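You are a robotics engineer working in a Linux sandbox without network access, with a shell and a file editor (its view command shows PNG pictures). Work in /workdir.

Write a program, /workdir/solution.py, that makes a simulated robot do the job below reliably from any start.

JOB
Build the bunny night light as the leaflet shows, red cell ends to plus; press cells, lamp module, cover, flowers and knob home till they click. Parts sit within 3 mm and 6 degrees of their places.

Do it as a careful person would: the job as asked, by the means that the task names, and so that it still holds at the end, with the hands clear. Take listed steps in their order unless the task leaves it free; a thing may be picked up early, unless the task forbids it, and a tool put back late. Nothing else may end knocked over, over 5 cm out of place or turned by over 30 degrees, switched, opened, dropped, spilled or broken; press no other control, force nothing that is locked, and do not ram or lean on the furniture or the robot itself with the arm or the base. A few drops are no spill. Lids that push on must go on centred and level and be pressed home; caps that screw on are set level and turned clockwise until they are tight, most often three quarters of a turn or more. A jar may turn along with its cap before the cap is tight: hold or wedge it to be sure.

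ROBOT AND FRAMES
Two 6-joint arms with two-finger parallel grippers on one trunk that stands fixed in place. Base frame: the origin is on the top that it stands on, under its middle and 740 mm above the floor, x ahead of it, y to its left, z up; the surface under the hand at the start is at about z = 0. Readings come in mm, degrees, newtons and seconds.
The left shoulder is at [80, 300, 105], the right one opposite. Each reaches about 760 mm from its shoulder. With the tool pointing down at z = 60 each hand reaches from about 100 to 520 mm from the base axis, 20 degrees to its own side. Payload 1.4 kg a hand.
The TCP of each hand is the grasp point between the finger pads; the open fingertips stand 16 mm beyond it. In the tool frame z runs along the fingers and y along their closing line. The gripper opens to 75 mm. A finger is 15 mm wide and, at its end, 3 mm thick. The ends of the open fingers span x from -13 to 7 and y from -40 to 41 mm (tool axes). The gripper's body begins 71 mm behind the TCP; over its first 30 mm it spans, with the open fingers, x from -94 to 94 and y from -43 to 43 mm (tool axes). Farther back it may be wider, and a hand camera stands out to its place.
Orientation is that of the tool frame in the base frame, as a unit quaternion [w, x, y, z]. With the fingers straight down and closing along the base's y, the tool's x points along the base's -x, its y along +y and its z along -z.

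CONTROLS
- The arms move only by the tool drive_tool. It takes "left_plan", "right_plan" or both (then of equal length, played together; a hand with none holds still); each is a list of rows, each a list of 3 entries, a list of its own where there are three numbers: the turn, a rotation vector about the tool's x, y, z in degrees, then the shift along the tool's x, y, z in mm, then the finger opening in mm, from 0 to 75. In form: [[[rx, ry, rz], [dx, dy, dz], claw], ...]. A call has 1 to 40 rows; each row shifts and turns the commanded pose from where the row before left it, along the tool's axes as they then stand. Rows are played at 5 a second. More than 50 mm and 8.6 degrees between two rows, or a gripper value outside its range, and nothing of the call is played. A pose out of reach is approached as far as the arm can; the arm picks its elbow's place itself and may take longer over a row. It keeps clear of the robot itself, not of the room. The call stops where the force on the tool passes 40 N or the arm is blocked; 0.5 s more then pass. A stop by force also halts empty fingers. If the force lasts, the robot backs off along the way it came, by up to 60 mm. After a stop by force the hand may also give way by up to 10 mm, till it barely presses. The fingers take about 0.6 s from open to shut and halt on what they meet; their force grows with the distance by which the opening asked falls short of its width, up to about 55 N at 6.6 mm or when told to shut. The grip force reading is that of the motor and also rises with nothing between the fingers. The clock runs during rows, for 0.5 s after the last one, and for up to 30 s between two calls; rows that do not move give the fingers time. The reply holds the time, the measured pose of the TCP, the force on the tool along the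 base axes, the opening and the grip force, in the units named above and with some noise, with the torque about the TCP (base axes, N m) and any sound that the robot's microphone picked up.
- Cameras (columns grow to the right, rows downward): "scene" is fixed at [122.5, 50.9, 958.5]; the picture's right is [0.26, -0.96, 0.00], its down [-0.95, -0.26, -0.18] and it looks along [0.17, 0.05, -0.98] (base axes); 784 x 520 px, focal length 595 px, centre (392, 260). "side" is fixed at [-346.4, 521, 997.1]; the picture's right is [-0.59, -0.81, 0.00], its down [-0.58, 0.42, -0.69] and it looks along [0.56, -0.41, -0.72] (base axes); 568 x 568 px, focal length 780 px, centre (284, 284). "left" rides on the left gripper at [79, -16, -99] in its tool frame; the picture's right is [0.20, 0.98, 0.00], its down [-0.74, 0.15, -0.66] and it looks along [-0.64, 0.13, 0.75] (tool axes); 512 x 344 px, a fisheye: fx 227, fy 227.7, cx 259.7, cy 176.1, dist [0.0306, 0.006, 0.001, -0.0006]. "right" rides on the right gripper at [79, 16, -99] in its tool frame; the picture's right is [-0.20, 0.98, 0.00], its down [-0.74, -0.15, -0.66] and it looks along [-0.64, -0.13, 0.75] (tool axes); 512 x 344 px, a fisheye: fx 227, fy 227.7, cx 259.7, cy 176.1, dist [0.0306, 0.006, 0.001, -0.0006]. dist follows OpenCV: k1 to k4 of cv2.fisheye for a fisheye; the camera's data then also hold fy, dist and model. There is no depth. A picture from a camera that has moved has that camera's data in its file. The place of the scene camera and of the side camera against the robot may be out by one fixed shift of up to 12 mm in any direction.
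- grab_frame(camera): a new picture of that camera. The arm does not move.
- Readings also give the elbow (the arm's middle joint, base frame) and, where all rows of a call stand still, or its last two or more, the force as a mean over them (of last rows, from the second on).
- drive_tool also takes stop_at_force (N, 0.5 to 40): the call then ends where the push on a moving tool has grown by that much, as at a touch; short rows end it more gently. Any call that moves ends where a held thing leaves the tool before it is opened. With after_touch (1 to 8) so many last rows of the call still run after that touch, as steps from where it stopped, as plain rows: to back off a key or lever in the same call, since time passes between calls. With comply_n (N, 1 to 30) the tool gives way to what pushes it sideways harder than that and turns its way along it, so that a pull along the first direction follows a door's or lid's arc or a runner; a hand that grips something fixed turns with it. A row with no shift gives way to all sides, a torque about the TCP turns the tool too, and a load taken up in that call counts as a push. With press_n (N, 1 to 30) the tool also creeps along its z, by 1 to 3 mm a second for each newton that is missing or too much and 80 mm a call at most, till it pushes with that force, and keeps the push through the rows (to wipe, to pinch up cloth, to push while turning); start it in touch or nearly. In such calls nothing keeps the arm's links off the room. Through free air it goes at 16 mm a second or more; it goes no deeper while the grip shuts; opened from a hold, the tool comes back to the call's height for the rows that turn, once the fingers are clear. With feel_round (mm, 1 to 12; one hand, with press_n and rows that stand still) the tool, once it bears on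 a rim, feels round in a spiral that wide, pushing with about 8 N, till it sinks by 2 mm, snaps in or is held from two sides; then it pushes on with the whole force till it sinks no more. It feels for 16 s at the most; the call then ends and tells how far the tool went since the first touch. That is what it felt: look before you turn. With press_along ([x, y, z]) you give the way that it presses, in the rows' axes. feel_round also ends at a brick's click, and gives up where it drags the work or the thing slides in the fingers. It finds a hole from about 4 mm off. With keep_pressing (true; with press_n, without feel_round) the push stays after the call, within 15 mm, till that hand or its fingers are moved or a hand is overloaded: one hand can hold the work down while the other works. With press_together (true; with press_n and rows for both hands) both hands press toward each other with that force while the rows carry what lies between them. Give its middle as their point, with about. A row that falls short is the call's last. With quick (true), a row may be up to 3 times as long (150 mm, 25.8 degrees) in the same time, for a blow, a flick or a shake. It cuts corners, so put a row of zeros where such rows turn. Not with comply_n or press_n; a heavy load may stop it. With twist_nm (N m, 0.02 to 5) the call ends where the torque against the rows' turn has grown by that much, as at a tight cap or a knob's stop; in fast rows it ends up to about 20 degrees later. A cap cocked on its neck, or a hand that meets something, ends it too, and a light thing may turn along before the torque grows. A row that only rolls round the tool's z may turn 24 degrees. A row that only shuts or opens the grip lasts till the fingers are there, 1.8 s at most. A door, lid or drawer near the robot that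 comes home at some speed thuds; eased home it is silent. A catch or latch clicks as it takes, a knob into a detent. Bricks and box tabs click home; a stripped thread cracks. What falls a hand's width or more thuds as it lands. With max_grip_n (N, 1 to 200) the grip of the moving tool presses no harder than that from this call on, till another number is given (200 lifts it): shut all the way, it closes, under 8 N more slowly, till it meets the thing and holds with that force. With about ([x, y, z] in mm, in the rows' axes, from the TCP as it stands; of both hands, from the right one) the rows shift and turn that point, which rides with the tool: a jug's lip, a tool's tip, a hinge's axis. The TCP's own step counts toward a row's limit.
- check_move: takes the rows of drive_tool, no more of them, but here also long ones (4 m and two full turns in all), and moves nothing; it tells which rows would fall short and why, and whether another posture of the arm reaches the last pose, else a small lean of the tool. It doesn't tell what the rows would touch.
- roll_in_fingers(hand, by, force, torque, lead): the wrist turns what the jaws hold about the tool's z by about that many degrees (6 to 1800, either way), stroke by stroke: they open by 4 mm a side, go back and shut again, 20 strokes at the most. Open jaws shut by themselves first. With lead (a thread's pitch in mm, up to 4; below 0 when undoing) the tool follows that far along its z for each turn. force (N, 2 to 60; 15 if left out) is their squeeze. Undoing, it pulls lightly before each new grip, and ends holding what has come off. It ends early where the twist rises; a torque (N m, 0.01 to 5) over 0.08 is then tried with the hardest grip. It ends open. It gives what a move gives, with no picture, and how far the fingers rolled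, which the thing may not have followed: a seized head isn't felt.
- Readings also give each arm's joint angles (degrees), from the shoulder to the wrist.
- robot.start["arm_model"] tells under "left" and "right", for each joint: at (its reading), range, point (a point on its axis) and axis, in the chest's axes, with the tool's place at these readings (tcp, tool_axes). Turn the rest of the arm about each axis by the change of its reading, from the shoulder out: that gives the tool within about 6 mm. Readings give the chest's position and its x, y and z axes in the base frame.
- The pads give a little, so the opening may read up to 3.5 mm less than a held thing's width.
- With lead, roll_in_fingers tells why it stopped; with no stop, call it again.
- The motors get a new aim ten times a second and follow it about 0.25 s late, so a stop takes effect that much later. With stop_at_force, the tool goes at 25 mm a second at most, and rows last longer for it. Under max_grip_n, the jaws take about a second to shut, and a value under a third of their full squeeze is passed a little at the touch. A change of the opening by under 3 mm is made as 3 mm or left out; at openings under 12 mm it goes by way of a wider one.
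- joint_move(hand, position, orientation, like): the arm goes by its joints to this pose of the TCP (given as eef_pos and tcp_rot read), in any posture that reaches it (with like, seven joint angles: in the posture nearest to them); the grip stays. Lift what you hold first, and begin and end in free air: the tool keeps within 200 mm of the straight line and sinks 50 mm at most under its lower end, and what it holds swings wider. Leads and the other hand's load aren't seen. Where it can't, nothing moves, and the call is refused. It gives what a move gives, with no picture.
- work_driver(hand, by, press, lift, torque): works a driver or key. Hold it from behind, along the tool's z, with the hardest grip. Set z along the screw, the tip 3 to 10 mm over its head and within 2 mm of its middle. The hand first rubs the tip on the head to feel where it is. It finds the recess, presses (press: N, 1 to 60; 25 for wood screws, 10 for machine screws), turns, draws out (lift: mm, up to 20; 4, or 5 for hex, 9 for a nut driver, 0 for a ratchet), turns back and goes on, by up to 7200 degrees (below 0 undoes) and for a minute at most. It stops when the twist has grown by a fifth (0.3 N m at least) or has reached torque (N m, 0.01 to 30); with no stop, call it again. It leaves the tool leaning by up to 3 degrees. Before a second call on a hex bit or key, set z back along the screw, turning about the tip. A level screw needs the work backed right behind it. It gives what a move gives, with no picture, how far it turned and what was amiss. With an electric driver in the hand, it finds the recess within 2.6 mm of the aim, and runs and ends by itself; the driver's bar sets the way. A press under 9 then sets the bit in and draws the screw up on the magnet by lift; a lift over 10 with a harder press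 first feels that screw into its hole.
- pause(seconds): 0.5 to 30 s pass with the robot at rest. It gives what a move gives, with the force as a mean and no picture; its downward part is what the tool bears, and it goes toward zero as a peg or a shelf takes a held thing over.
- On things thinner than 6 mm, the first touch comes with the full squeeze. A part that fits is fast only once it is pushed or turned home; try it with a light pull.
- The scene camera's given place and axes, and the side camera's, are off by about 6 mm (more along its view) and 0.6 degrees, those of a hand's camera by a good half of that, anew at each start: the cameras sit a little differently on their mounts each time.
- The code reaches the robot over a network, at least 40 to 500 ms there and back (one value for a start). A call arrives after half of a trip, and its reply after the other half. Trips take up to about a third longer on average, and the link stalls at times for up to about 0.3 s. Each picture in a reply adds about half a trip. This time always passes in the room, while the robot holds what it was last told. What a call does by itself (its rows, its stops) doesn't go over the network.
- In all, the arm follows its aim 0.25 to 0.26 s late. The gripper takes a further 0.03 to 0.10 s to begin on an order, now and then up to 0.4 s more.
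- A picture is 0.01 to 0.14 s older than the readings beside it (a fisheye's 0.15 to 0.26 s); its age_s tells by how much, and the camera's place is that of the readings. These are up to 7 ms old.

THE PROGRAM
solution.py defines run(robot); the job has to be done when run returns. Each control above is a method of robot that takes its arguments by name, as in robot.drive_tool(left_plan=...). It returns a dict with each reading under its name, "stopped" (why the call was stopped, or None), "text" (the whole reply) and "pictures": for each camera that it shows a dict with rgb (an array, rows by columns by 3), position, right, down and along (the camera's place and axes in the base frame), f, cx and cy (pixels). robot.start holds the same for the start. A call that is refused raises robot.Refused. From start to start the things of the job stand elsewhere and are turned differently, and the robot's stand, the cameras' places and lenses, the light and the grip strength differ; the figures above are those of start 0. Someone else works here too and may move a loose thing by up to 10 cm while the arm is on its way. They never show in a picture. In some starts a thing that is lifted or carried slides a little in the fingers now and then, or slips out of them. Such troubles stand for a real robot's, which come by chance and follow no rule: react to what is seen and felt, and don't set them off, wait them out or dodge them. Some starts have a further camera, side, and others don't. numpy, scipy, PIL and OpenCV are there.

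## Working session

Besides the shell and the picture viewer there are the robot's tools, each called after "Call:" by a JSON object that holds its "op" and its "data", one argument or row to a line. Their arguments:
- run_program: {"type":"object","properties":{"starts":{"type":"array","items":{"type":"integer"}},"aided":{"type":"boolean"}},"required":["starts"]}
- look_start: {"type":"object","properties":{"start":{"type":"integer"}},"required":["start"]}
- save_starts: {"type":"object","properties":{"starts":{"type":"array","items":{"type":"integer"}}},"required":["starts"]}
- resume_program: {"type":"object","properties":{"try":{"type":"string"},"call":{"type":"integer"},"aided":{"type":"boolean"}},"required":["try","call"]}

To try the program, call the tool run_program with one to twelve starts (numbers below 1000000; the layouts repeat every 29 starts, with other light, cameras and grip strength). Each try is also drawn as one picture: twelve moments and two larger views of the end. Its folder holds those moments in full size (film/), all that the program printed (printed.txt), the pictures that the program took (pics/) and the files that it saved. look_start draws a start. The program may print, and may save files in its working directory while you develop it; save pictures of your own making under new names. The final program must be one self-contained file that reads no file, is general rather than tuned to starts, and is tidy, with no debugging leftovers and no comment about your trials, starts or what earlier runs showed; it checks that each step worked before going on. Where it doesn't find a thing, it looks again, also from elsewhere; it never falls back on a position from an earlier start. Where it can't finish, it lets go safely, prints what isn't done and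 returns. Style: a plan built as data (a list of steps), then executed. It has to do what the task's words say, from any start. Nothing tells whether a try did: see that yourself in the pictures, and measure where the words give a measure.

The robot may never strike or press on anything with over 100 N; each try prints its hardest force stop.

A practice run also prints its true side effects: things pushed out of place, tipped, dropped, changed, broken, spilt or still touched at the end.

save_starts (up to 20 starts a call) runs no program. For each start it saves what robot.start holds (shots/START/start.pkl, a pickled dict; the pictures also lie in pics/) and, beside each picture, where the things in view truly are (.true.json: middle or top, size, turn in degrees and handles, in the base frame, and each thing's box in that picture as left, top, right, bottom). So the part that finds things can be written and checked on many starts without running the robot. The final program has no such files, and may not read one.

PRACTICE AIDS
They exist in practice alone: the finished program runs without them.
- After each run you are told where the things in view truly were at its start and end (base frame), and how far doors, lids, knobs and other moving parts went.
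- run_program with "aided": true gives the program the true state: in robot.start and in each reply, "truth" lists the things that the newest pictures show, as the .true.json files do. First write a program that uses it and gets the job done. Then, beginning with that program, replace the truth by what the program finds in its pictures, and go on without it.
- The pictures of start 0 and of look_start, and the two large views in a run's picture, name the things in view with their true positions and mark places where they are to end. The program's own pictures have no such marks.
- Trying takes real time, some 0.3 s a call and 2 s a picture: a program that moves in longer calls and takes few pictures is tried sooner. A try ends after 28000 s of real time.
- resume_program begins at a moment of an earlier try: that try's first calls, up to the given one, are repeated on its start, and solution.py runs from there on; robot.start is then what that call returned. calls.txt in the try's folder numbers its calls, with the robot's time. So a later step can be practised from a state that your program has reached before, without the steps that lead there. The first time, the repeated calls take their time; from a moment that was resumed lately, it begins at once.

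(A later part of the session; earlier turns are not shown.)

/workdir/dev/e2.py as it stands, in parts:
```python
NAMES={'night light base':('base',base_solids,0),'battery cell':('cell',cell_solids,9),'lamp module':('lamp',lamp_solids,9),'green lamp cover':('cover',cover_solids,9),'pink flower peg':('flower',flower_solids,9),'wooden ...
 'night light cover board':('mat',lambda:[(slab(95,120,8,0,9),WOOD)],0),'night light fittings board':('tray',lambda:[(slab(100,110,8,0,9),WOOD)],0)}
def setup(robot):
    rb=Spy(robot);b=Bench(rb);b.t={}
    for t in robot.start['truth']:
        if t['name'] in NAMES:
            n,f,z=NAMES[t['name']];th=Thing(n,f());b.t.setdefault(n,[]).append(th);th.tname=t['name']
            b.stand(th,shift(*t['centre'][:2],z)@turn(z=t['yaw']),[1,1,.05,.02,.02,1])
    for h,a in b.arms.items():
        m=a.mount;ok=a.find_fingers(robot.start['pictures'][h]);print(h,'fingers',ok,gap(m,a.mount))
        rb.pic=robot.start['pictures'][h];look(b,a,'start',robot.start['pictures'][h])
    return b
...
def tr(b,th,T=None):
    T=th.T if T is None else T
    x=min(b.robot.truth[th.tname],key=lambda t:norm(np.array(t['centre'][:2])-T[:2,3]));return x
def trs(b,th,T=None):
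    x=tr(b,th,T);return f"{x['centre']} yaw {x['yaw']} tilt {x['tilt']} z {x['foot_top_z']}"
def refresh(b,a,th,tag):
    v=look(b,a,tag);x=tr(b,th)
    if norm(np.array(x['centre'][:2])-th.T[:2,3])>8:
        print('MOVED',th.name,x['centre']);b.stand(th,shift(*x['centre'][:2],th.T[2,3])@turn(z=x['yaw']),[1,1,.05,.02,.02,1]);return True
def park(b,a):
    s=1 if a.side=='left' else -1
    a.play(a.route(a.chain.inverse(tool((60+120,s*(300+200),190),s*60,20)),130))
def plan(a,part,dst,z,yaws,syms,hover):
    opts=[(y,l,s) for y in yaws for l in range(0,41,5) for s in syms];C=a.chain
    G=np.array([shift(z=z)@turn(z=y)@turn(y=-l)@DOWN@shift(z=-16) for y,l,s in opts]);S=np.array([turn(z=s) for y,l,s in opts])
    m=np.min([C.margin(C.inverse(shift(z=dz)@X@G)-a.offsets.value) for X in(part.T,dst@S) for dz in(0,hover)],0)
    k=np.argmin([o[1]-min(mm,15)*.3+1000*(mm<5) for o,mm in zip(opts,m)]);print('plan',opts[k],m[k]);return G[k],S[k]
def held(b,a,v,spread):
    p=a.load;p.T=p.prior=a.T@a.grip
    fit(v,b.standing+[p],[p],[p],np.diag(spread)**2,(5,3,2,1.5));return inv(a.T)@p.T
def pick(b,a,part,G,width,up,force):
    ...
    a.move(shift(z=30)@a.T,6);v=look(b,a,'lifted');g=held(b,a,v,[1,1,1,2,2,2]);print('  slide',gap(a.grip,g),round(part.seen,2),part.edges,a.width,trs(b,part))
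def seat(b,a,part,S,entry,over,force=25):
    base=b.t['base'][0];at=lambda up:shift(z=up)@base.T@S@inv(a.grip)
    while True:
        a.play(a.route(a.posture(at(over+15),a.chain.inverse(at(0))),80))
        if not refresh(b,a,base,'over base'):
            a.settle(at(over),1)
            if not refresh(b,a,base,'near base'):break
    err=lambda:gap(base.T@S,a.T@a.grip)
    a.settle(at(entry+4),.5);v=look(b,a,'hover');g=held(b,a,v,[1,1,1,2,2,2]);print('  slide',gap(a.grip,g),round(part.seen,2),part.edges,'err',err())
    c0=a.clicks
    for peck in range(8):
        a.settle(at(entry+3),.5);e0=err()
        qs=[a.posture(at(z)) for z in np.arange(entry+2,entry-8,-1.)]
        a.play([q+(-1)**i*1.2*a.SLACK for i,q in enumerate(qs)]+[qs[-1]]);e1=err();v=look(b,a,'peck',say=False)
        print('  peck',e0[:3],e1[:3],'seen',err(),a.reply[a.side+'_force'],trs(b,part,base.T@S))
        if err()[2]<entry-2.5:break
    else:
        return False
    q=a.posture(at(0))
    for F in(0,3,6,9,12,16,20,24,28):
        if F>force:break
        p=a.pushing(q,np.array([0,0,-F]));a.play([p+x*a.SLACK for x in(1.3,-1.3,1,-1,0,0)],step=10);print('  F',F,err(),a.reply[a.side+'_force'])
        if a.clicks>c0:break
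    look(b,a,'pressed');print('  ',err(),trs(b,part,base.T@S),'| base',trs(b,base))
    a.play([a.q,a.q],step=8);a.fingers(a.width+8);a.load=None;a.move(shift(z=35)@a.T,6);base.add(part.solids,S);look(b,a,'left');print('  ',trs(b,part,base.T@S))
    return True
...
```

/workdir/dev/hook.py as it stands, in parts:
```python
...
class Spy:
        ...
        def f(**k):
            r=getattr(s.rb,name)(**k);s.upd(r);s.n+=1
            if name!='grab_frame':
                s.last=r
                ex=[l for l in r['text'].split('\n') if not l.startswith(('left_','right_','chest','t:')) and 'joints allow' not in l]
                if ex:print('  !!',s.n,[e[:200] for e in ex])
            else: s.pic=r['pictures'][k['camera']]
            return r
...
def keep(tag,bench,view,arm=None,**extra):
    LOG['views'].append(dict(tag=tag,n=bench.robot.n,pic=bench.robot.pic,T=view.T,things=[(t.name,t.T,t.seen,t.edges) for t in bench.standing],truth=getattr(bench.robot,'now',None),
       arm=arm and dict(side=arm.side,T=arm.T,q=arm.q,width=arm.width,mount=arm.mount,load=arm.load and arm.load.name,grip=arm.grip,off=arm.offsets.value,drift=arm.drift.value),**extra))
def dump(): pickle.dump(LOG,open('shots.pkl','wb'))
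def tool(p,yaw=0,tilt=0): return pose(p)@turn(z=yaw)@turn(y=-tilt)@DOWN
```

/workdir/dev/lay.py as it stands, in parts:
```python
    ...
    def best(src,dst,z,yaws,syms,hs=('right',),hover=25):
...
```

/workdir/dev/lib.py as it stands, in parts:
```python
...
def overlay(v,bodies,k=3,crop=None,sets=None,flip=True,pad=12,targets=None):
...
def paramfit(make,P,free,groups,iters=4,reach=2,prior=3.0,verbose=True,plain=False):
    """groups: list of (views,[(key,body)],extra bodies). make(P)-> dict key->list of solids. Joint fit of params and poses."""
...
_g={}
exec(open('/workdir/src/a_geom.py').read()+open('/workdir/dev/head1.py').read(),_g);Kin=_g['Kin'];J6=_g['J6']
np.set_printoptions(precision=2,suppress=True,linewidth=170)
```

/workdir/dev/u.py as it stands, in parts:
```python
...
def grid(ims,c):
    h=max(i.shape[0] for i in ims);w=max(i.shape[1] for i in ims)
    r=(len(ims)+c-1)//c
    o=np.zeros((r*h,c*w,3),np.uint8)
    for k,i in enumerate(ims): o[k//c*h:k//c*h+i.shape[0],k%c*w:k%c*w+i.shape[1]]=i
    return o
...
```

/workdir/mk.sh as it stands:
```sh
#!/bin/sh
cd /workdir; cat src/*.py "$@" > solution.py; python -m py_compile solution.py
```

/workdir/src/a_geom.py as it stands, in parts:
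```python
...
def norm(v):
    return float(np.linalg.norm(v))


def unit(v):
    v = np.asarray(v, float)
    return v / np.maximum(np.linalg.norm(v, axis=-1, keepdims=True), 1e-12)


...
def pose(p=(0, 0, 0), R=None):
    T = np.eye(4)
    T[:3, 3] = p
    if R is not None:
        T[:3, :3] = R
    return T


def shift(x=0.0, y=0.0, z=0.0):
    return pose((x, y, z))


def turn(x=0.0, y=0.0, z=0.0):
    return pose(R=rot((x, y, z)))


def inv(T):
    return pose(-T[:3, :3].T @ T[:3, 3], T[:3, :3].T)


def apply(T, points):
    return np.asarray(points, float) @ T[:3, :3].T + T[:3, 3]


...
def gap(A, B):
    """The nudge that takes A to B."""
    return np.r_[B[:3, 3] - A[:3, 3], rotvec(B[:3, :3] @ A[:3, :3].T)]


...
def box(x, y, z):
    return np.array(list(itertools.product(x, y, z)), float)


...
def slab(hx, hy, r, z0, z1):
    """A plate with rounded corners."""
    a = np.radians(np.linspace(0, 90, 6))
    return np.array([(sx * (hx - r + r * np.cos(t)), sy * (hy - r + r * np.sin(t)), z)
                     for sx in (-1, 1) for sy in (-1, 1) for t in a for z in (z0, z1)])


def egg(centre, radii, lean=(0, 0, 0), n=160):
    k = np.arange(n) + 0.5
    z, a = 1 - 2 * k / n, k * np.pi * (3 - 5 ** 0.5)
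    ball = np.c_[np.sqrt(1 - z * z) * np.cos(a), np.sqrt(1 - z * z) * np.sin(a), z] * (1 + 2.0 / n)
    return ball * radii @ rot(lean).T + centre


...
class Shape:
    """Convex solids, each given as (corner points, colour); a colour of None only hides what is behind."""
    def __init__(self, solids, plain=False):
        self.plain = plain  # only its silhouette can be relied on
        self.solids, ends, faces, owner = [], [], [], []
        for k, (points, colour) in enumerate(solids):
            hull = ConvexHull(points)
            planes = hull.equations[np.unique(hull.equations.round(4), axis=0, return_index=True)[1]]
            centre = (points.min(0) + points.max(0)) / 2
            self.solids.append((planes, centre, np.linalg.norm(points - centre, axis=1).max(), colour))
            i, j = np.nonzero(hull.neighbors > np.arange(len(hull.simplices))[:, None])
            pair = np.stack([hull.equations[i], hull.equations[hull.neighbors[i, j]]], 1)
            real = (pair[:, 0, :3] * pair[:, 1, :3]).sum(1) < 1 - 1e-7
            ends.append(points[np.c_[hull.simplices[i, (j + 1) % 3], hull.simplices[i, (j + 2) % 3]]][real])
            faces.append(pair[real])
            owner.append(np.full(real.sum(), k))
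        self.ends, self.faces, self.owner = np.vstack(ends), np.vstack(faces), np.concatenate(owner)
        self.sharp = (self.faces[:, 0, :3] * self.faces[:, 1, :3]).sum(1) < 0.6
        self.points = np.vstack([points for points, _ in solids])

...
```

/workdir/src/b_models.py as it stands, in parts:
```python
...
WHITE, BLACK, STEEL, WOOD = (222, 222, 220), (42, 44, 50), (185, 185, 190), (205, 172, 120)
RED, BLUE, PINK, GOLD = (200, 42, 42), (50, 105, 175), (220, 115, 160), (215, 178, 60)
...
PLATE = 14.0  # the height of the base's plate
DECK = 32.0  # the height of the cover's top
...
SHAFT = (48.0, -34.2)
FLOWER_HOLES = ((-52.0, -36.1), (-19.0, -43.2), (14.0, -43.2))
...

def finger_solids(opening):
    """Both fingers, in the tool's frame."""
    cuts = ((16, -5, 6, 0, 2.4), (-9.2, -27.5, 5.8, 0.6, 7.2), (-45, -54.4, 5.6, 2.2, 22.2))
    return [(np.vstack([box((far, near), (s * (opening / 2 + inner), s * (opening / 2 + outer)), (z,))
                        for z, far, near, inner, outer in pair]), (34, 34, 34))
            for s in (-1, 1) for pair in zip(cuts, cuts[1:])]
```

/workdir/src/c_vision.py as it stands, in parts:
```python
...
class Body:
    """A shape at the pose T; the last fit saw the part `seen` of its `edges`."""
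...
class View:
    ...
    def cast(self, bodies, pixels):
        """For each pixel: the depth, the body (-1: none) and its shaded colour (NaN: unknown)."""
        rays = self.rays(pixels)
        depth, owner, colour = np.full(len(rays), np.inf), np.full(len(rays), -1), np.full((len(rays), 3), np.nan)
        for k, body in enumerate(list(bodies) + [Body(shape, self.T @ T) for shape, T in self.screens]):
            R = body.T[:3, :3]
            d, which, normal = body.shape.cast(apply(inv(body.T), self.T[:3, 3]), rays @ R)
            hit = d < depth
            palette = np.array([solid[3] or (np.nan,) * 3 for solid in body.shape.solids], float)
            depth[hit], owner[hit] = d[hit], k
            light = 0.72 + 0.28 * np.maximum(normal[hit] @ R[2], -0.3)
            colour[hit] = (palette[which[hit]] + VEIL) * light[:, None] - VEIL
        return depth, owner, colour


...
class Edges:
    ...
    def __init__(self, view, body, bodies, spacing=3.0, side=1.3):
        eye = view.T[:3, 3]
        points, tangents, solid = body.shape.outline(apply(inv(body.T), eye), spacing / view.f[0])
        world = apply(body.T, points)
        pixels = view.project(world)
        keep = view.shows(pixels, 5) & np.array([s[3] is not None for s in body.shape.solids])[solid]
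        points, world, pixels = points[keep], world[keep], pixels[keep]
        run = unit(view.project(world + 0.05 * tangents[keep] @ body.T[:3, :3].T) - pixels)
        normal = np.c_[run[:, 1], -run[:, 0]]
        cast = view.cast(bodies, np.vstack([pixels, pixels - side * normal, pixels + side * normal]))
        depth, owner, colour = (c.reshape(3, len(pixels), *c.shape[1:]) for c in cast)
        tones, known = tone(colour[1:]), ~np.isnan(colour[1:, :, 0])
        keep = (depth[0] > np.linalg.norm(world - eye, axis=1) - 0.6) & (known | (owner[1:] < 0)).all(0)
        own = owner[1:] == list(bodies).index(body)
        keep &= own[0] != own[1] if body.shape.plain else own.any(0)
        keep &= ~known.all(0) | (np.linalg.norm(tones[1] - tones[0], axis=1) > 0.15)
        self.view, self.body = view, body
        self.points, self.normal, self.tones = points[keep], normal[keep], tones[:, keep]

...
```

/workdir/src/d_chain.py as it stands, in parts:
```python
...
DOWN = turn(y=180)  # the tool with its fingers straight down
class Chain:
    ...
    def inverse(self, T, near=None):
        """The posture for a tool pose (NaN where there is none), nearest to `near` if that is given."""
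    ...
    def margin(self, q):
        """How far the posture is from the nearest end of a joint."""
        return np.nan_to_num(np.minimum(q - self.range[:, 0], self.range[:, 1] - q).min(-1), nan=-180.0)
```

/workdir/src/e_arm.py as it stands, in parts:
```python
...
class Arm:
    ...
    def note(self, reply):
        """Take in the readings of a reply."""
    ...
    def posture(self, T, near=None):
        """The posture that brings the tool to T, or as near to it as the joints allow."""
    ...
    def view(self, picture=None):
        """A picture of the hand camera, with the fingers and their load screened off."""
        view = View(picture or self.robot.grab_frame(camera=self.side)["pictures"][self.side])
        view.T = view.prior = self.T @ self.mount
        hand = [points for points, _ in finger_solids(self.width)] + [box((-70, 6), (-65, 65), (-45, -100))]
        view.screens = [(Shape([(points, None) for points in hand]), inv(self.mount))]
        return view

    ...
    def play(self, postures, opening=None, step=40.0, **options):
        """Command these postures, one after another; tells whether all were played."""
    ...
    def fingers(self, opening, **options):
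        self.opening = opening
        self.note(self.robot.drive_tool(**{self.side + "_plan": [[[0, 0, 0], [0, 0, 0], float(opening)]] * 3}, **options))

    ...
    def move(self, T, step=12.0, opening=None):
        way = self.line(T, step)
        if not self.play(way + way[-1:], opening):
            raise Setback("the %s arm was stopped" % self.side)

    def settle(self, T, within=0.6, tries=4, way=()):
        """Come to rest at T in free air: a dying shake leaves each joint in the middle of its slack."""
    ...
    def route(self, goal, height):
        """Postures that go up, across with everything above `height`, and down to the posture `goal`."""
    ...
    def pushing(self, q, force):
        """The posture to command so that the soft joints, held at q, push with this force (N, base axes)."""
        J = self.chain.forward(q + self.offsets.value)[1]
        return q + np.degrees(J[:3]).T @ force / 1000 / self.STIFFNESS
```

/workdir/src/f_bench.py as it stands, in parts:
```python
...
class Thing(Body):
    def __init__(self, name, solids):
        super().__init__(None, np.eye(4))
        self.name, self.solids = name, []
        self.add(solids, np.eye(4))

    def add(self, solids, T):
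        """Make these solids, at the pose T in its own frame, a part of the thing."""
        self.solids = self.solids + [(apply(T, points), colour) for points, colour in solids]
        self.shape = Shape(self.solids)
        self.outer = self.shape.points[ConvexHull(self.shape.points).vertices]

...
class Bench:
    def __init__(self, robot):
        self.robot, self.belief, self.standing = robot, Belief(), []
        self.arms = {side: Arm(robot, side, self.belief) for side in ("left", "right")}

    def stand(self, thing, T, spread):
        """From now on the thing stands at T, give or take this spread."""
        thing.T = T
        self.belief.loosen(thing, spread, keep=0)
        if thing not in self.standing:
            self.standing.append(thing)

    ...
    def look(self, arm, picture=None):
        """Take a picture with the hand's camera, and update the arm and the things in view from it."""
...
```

View /workdir/dev/v.png

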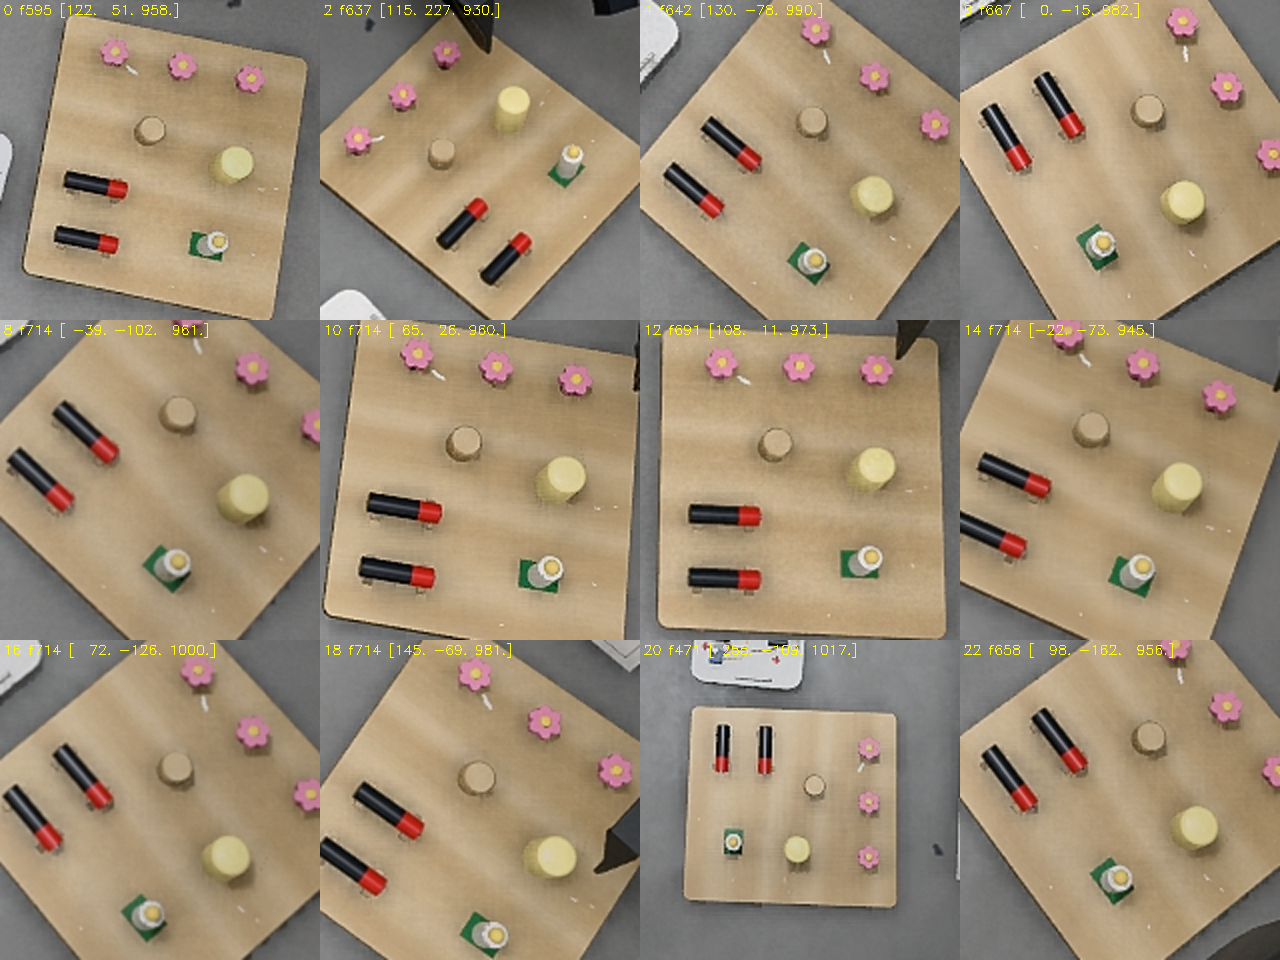

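```bash
cd /workdir && python - <<'E'
s=open('src/c_vision.py').read()
s=s.replace("""            light = 0.72 + 0.28 * np.maximum(normal[hit] @ R[2], -0.3)
""","""            light = 0.72 + 0.28 * np.maximum(normal[hit] @ R[2], -0.3)
            if body.shape.plain:
                light[:] = 0.9
""")
s=s.replace("""        own = owner[1:] == list(bodies).index(body)
        keep &= own[0] != own[1] if body.shape.plain else own.any(0)
""","""        keep &= (owner[1:] == list(bodies).index(body)).any(0)
""")
open('src/c_vision.py','w').write(s)
s=open('src/a_geom.py').read()
s=s.replace("self.plain = plain  # only its silhouette can be relied on","self.plain = plain  # its shading shows no edges")
open('src/a_geom.py','w').write(s)
E
cd dev && cat > bun1.py <<'E'
from bun0 import *
FUR=(225,220,212)
E0=dict(body=(11,1,17,23,20,20),head=(-16,-1,42,19,16,16),tail=(32,4,19,6,6,6),ear1=(-2,-4,65,7,6,12),ear2=(4,7,63,8,6,10),ear3=(13,7,60,8,6,6),pawA=(-11,16,5,11,6,5),pawB=(-11,-18,5,11,6,5),chest=(-8,0,22,12,13,16))
P={f'{n}{k}':float(x) for n,e in E0.items() for k,x in enumerate(e)}
for n in('ear1','ear2','ear3','body','head'):P[n+'l']=0.
P.update(ex=-26.5,ey=13.2,ez=44.6,er=2.3,ey2=-14.6,nx=-35,ny=-2,nz=39,nr=1.8)
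def make(P):
    s=[(egg([P[f'{n}{k}'] for k in range(3)],[P[f'{n}{k}'] for k in range(3,6)],(0,5*P.get(n+'l',0),0),n=160 if n in('body','head') else 70),FUR) for n in E0]
    s+=[(egg((P['ex'],y,P['ez']),[P['er']]*3,n=30),(25,25,25)) for y in(P['ey'],P['ey2'])]+[(egg((P['nx'],P['ny'],P['nz']),[P['nr']]*3,n=30),(215,90,110))]
    return dict(bunny=s)
if __name__=='__main__':
    b=Body(Shape(make(P)['bunny'],True),B);board=Body(Shape([(slab(95,120,8,0,9),WOOD)]),BT[-1] if norm(BT[-1][:2,3]-(331,245))<9 else BT[0])
    for v in V:v.give=np.array([.5,.5,.5,.1,.1,.1])
    paramfit(make,P,list(P),[(V,[('bunny',b)],[board])],iters=5,reach=5,prior=1.5,plain=True)
    paramfit(make,P,list(P),[(V,[('bunny',b)],[board])],iters=6,reach=2,prior=1.0,plain=True)
    pickle.dump(P,open('bun1.pkl','wb'));b.shape=Shape(make(P)['bunny'],True)
    sv(grid([overlay(v,[b,board],4,targets=[b]) for v in V],3))
E
python bun1.py
```

```text
0 n 552 mad 1.181 seen 0.364 step 1.7
1 n 518 mad 0.699 seen 0.539 step 1.05
2 n 524 mad 0.541 seen 0.634 step 1.54
3 n 515 mad 0.518 seen 0.701 step 1.6
4 n 508 mad 0.471 seen 0.683 step 1.61
body0=8.73(0.41), body1=1.26(0.29), body2=16.42(0.52), body3=25.46(0.41), body4=23.13(0.19), body5=19.03(0.58), head0=-15.73(0.36), head1=-1.29(0.27), head2=41.50(0.51), head3=19.12(0.29), head4=17.23(0.18), head5=13.96(0.65), tail0=31.48(0.92), tail1=4.18(0.39), tail2=20.19(0.63), tail3=6.47(0.98), tail4=7.53(0.49), tail5=4.83(1.16), ear10=-0.41(0.39), ear11=-2.70(0.41), ear12=64.79(0.87), ear13=8.21(0.35), ear14=7.85(0.61), ear15=12.46(0.94), ear20=5.66(0.47), ear21=6.52(0.66), ear22=63.33(0.55), ear23=6.97(0.69), ear24=4.40(0.96), ear25=8.27(0.45), ear30=12.66(0.68), ear31=0.62(0.63), ear32=58.89(0.55), ear33=4.99(0.73), ear34=9.29(0.72), ear35=6.14(0.64), pawA0=-11.40(0.80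), pawA1=15.45(0.48), pawA2=7.39(0.76), pawA3=11.61(0.89), pawA4=5.21(0.45), pawA5=4.22(1.08), pawB0=-12.13(0.55), pawB1=-19.12(0.37), pawB2=5.87(0.87), pawB3=10.08(0.57), pawB4=4.59(0.30), pawB5=5.30(1.23), chest0=-8.28(1.13), chest1=-0.31(1.11), chest2=22.40(1.36), chest3=12.04(1.18), chest4=10.80(1.22), chest5=15.68(1.47), ear1l=0.45(0.98), ear2l=1.72(1.22), ear3l=0.39(1.34), bodyl=-3.64(0.66), headl=-2.95(0.49), ex=-25.95(0.34), ey=12.09(0.42), ez=43.82(0.49), er=2.24(0.22), ey2=-14.20(0.45), nx=-34.27(1.06), ny=-2.15(0.82), nz=39.44(1.27), nr=1.74(0.86)
0 n 508 mad 0.411 seen 0.722 step 0.27
1 n 508 mad 0.409 seen 0.732 step 0.38
2 n 504 mad 0.367 seen 0.734 step 0.3
3 n 504 mad 0.361 seen 0.728 step 0.3
4 n 517 mad 0.368 seen 0.729 step 0.32
5 n 518 mad 0.357 seen 0.716 step 0.33
body0=8.48(0.38), body1=1.39(0.28), body2=16.17(0.49), body3=25.74(0.40), body4=22.87(0.22), body5=19.52(0.59), head0=-15.81(0.38), head1=-1.13(0.25), head2=41.24(0.45), head3=19.23(0.34), head4=17.48(0.19), head5=14.24(0.58), tail0=31.33(0.67), tail1=4.08(0.38), tail2=20.37(0.57), tail3=6.59(0.71), tail4=7.46(0.48), tail5=5.40(0.80), ear10=-0.46(0.37), ear11=-2.68(0.56), ear12=64.70(0.68), ear13=8.09(0.35), ear14=8.10(0.66), ear15=12.43(0.71), ear20=5.65(0.46), ear21=6.10(0.55), ear22=63.36(0.48), ear23=7.45(0.58), ear24=4.31(0.82), ear25=8.36(0.45), ear30=12.83(0.50), ear31=-0.98(0.48), ear32=58.64(0.51), ear33=5.82(0.60), ear34=8.68(0.47), ear35=5.82(0.53), pawA0=-12.26(0.66), pawA1=15.71(0.49), pawA2=7.52(0.67), pawA3=11.04(0.72), pawA4=5.03(0.50), pawA5=3.39(0.91), pawB0=-12.05(0.53), pawB1=-19.26(0.47), pawB2=6.18(0.79), pawB3=10.27(0.59), pawB4=4.45(0.49), pawB5=5.45(0.95), chest0=-8.16(0.87), chest1=-0.67(0.92), chest2=22.45(0.93), chest3=11.95(0.92), chest4=10.57(0.97), chest5=15.68(0.97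), ear1l=1.10(0.80), ear2l=1.55(0.97), ear3l=0.51(0.95), bodyl=-4.27(0.58), headl=-3.72(0.51), ex=-25.96(0.38), ey=11.95(0.43), ez=44.28(0.55), er=2.25(0.31), ey2=-14.16(0.49), nx=-34.03(0.80), ny=-1.77(0.75), nz=39.18(0.91), nr=2.00(0.68)
```

View /workdir/dev/v.png

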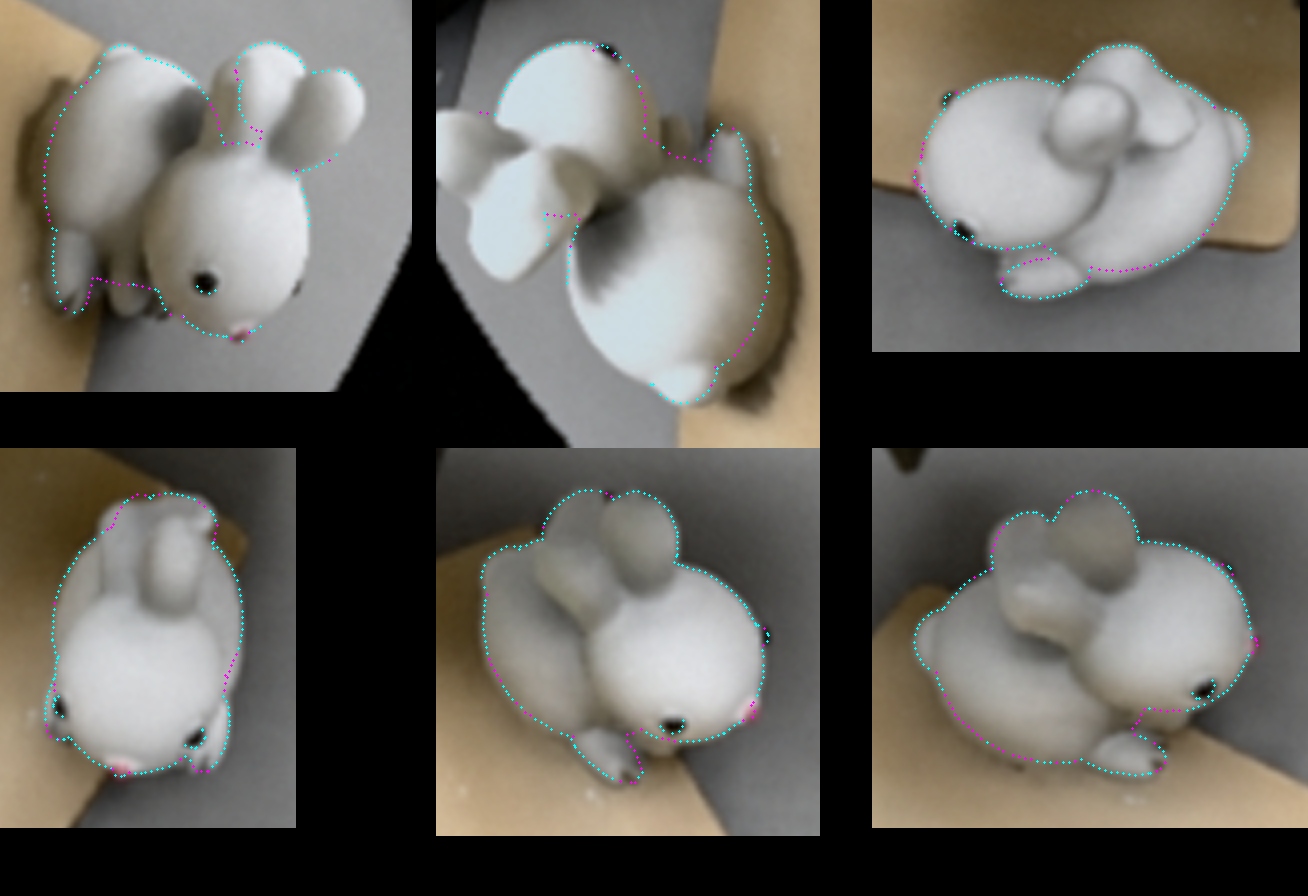

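```bash
cd /workdir && python - <<'E'
import pickle,re
P=pickle.load(open('dev/bun1.pkl','rb'))
rows=[]
for n in 'body head tail ear1 ear2 ear3 pawA pawB chest'.split():
    rows.append('((%.1f, %.1f, %.1f), (%.1f, %.1f, %.1f), %.0f)'%(*[P[f'{n}{k}'] for k in range(6)],5*P.get(n+'l',0)))
s=open('src/b_models.py').read()
s=s.replace('def finger_solids','''def bunny_solids():
    fur = (%s)
    spots = (((-26.0, 12.0, 44.3), BLACK), ((-26.0, -14.2, 44.3), BLACK), ((-34.0, -1.8, 39.2), PINK))
    return ([(egg(centre, radii, (0, lean, 0), int(8 * max(radii))), WHITE) for centre, radii, lean in fur]
            + [(egg(centre, (2.2, 2.2, 2.2), n=30), colour) for centre, colour in spots])


def finger_solids'''%(',\n           '.join(rows)))
open('src/b_models.py','w').write(s)
s=open('src/f_bench.py').read()
s=s.replace('''    def __init__(self, name, solids):
        super().__init__(None, np.eye(4))
        self.name, self.solids = name, []''','''    def __init__(self, name, solids, plain=False):
        super().__init__(None, np.eye(4))
        self.name, self.solids, self.plain = name, [], plain''').replace('Shape(self.solids)','Shape(self.solids, self.plain)')
open('src/f_bench.py','w').write(s)
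s=open('dev/e2.py').read()
s=s[:s.index('def seat(')]
s=s.replace("'yellow diffuser':","'hollow bunny shade':('bunny',bunny_solids,9),'yellow diffuser':").replace("th=Thing(n,f())","th=Thing(n,f(),n in('bunny','diffuser'))")
s+='''
DN=np.array([0,0,-1.])
def seat(b,a,part,S,entry,clear,offs=(0,),dirn=(1,0),side=0,forces=(14,22,30),feel=False,up=35):
    base=b.t['base'][0];off=[np.eye(4)];at=lambda up:shift(z=up)@base.T@off[0]@S@inv(a.grip)
    while True:
        if side:
            T=at(clear+8);o=[pose(s*side*unit(T[:3,1]*(1,1,0)))@T for s in(-1,1)];T=min(o,key=lambda X:norm(X[:2,3]-a.chain.points[0,:2]))
            a.play(a.route(a.posture(T,a.chain.inverse(at(0))),80))
            if refresh(b,a,base,'side'):continue
            a.settle(T,2,1)
            if not refresh(b,a,base,'side2'):break
        else:
            a.play(a.route(a.posture(at(clear+20),a.chain.inverse(at(0))),95))
            if not refresh(b,a,base,'over base'):break
    err=lambda:gap(base.T@S,a.T@a.grip)
    def rel(tag):
        x=tr(b,part,base.T@S);y=tr(b,base);print('   ',tag,'est',(apply(inv(base.T@S),(a.T@a.grip)[:3,3])),'ang',err()[3:],'F',a.reply[a.side+'_force'],'| true',x['centre'],x['tilt'],x['foot_top_z'],'base',y['centre'][:2],y['yaw'])
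    a.settle(at(clear),.6);v=look(b,a,'hover');g=held(b,a,v,[1,1,1,2,2,2]);print('  slide',gap(a.grip,g),round(part.seen,2),part.edges);rel('hover')
    c0=a.clicks
    for o in offs:
        off[0]=shift(o*dirn[0],o*dirn[1]);print('  offset',o)
        if clear-entry>8 and o==offs[0]:
            a.settle(at(clear),.6)
            a.play([a.posture(at(z))+(-1)**i*1.1*a.SLACK for i,z in enumerate(np.arange(clear-3,entry+3,-3.))])
        a.settle(at(entry+3.5),.5,2,way=[a.posture(at(entry+3.5))])
        a.play(list(a.pushing(a.posture(at(entry)),2.5*DN)+a.SHAKE[:,None]*a.SLACK));look(b,a,'land',say=False);rel('land')
        if feel:
            aim=a.aim;a.note(b.robot.drive_tool(**{a.side+'_plan':[[[0,0,0],[0,0,0],0]]*3},press_n=25,feel_round=4,press_along=(a.T[:3,:3].T@DN).tolist()));look(b,a,'felt',say=False);rel('felt')
            T=a.read;a.note(b.robot.joint_move(hand=a.side,position=T[:3,3].tolist(),orientation=a.reply[a.side+'_tcp_rot']));a.aim=T;look(b,a,'jm',say=False);rel('jm')
        else:
          lo=2.5
          for F in forces:
            Fs=np.linspace(lo,F,9 if lo<3 else 4)[1:];lo=F
            ps=[a.pushing(a.posture(at(entry*max(0,1-f/14))),f*DN) for f in Fs]
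            a.play([p+(-1)**i*1.1*a.SLACK for i,p in enumerate(ps)]+ps[-1:]*2,step=10);rel(f'F{F}')
            if a.clicks>c0:break
        if a.clicks>c0 or forces[0]<5:break
        a.play([a.q,a.q],step=8)
    look(b,a,'pressed');rel('end');print('  RESULT',part.name,o,a.clicks>c0)
    a.play([a.q,a.q],step=8);a.fingers(a.width+8);a.load=None;a.move(shift(z=up)@a.T,6);base.add(part.solids,S);look(b,a,'left');print('  ',trs(b,part,base.T@S),'| base',trs(b,base))
def do(b,a,n,**k):
    t=b.t;base=t['base'][0];c=t[n][0]
    S,z,yaws,syms,hov,w,up,F,entry,clear=dict(lamp=(shift(z=PLATE+10),14,range(0,360,15),(0,180),25,16,28,200,7,12),
      cover=(shift(z=PLATE),34,range(0,360,15),(0,),55,40,22,200,7,56),
      flower=(shift(*FLOWER_HOLES[1],PLATE+DECK),9,range(0,360,60),range(0,360,60),25,21,22,200,6,11),
      knob=(shift(*SHAFT,PLATE+DECK+1),5,range(0,360,15),(90,270),25,22,22,200,11,16),
      diffuser=(shift(z=PLATE+DECK),20,range(0,360,15),range(0,360,30),25,26,24,12,0,24))[n]
    G,sym=plan(a,c,base.T@S,z,yaws,syms,hov);pick(b,a,c,G,w,up,F);seat(b,a,c,S@sym,entry,clear,side=100*(n=='cover'),**k)
def bunny(b):
    L,R=b.arms['left'],b.arms['right'];c=b.t['bunny'][0];base=b.t['base'][0];B=c.T.copy();P=apply(B,(0,0,40));n=0
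    b.standing.remove(c)
    for az,el,d in[(-100,55,150),(-60,45,140),(-60,70,130),(-20,45,150),(20,45,140),(20,65,130),(60,40,140),(100,40,140),(100,65,130),(140,50,130),(180,60,130),(-140,55,130)]:
        e=P+d*np.array([np.cos(np.radians(el))*np.cos(np.radians(az)),np.cos(np.radians(el))*np.sin(np.radians(az)),np.sin(np.radians(el))]);best=None
        for yaw in range(0,360,15):
            for lean in range(-40,70,10):
                T=tool((0,0,0),yaw,lean);T[:3,3]=e-T[:3,:3]@L.mount[:3,3];C=T@L.mount;u=C[:3,:3].T@unit(P-e)
                pts=apply(T,np.vstack([p for p,_ in finger_solids(75)]+[box((-70,94),(-45,45),(-71,-110))]))
                if u[2]<.8 or u[1]>.3 or pts[:,2].min()<100:continue
                q=L.chain.inverse(T)
                if L.chain.margin(q)>6 and(best is None or u[2]>best[0]):best=(u[2],q)
        if best is None:print('no view',az,el);continue
        L.play(L.route(best[1],110)+[best[1]]*2);look(b,L,f'bun{az}')
    b.stand(c,B,[1,1,.1,.1,.1,1])
def bunny2(b):
    L,R=b.arms['left'],b.arms['right'];c=b.t['bunny'][0];base=b.t['base'][0];C=L.chain
    S=shift(-10,-1,PLATE+45.5);opts=[(y,l) for y in(0,180) for l in range(-10,41,5)]
    G=np.array([shift(10,1,18)@turn(z=y)@turn(y=-l)@DOWN@shift(z=-10) for y,l in opts])
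    m=np.min([C.margin(C.inverse(shift(z=dz)@X@G)-L.offsets.value) for X in(c.T,base.T@S) for dz in(0,30)],0);print(m)
    k=np.argmin([abs(o[1])-min(mm,15)*.3+1000*(mm<4) for o,mm in zip(opts,m)]);print(opts[k])
    pick(b,L,c,G[k],46,66,15)
    q0=L.q.copy();L.play(L.route(L.chain.inverse(tool((330,150,190),-60,25)),110));q=L.q.copy();q[3]=-60;q[5]=0
    L.play([q,q]);print('show',L.T[:3,3],L.T[:3,2],L.width);look(b,L,'showL')
    Bn=L.T@L.grip;P=apply(Bn,(10,0,0))
    for dirn,d in((-Bn[:3,2],170),(unit(-Bn[:3,2]+Bn[:3,1]*.7),190),(unit(-Bn[:3,2]-Bn[:3,1]*.7),190)):
        e=P+d*dirn;best=None
        for yaw in range(0,360,15):
            for lean in range(-40,110,10):
                T=tool((0,0,0),yaw,lean);T[:3,3]=e-T[:3,:3]@R.mount[:3,3];Cm=T@R.mount;u=Cm[:3,:3].T@unit(P-e)
                pts=apply(T,np.vstack([p for p,_ in finger_solids(75)]+[box((-70,94),(-45,45),(-71,-110))]))
                if u[2]<.75 or u[1]>.3 or pts[:,2].min()<90 or pts[:,0].max()>520:continue
                q=R.chain.inverse(T)
                if R.chain.margin(q)>6 and(best is None or u[2]>best[0]):best=(u[2],q)
        if best is None:print('no under view',e);continue
        R.play(R.route(best[1],100)+[best[1]]*2);v=R.view();keep('under',b,v,R,bunny=Bn)
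    for cam in('scene','side'):b.robot.grab_frame(camera=cam)
    park(b,R);L.play([L.chain.inverse(tool((330,150,190),-60,25))])
    seat(b,L,c,S,0,32,forces=(3,),up=70)
def run(robot):
    b=setup(robot);L,R=b.arms['left'],b.arms['right'];y=b.t['mat'][0].T[1,3];O=(2.4,1.8,1.3,.8,0,0,0)
    try:
        if abs(y-245)<1.6:
            park(b,R);bunny(b);do(b,L,'cover');park(b,L);do(b,R,'diffuser',forces=(3,));park(b,R);bunny2(b);park(b,L)
        elif abs(y-300)<2:
            park(b,L);do(b,R,'lamp',offs=O);park(b,R);do(b,L,'cover',offs=(4,3,2,1,0,0));park(b,L);do(b,R,'flower',offs=O)
        elif abs(y-248)<1.6:
            park(b,L);do(b,R,'lamp',offs=O,dirn=(0,1));park(b,R);do(b,L,'cover',offs=(4,3,2,1,0,0),dirn=(0,1));park(b,L);do(b,R,'knob',offs=O,dirn=(0,1))
        else:
            park(b,L);do(b,R,'lamp',offs=(2.5,2,0),feel=True);park(b,R);do(b,L,'cover',offs=(3,0),feel=True);park(b,L);do(b,R,'knob',offs=(2.5,2,0),feel=True)
    finally: dump()
'''
open('dev/e4.py','w').write(s)
E
./mk.sh dev/hook.py dev/e4.py
```

```text
(no output)
```

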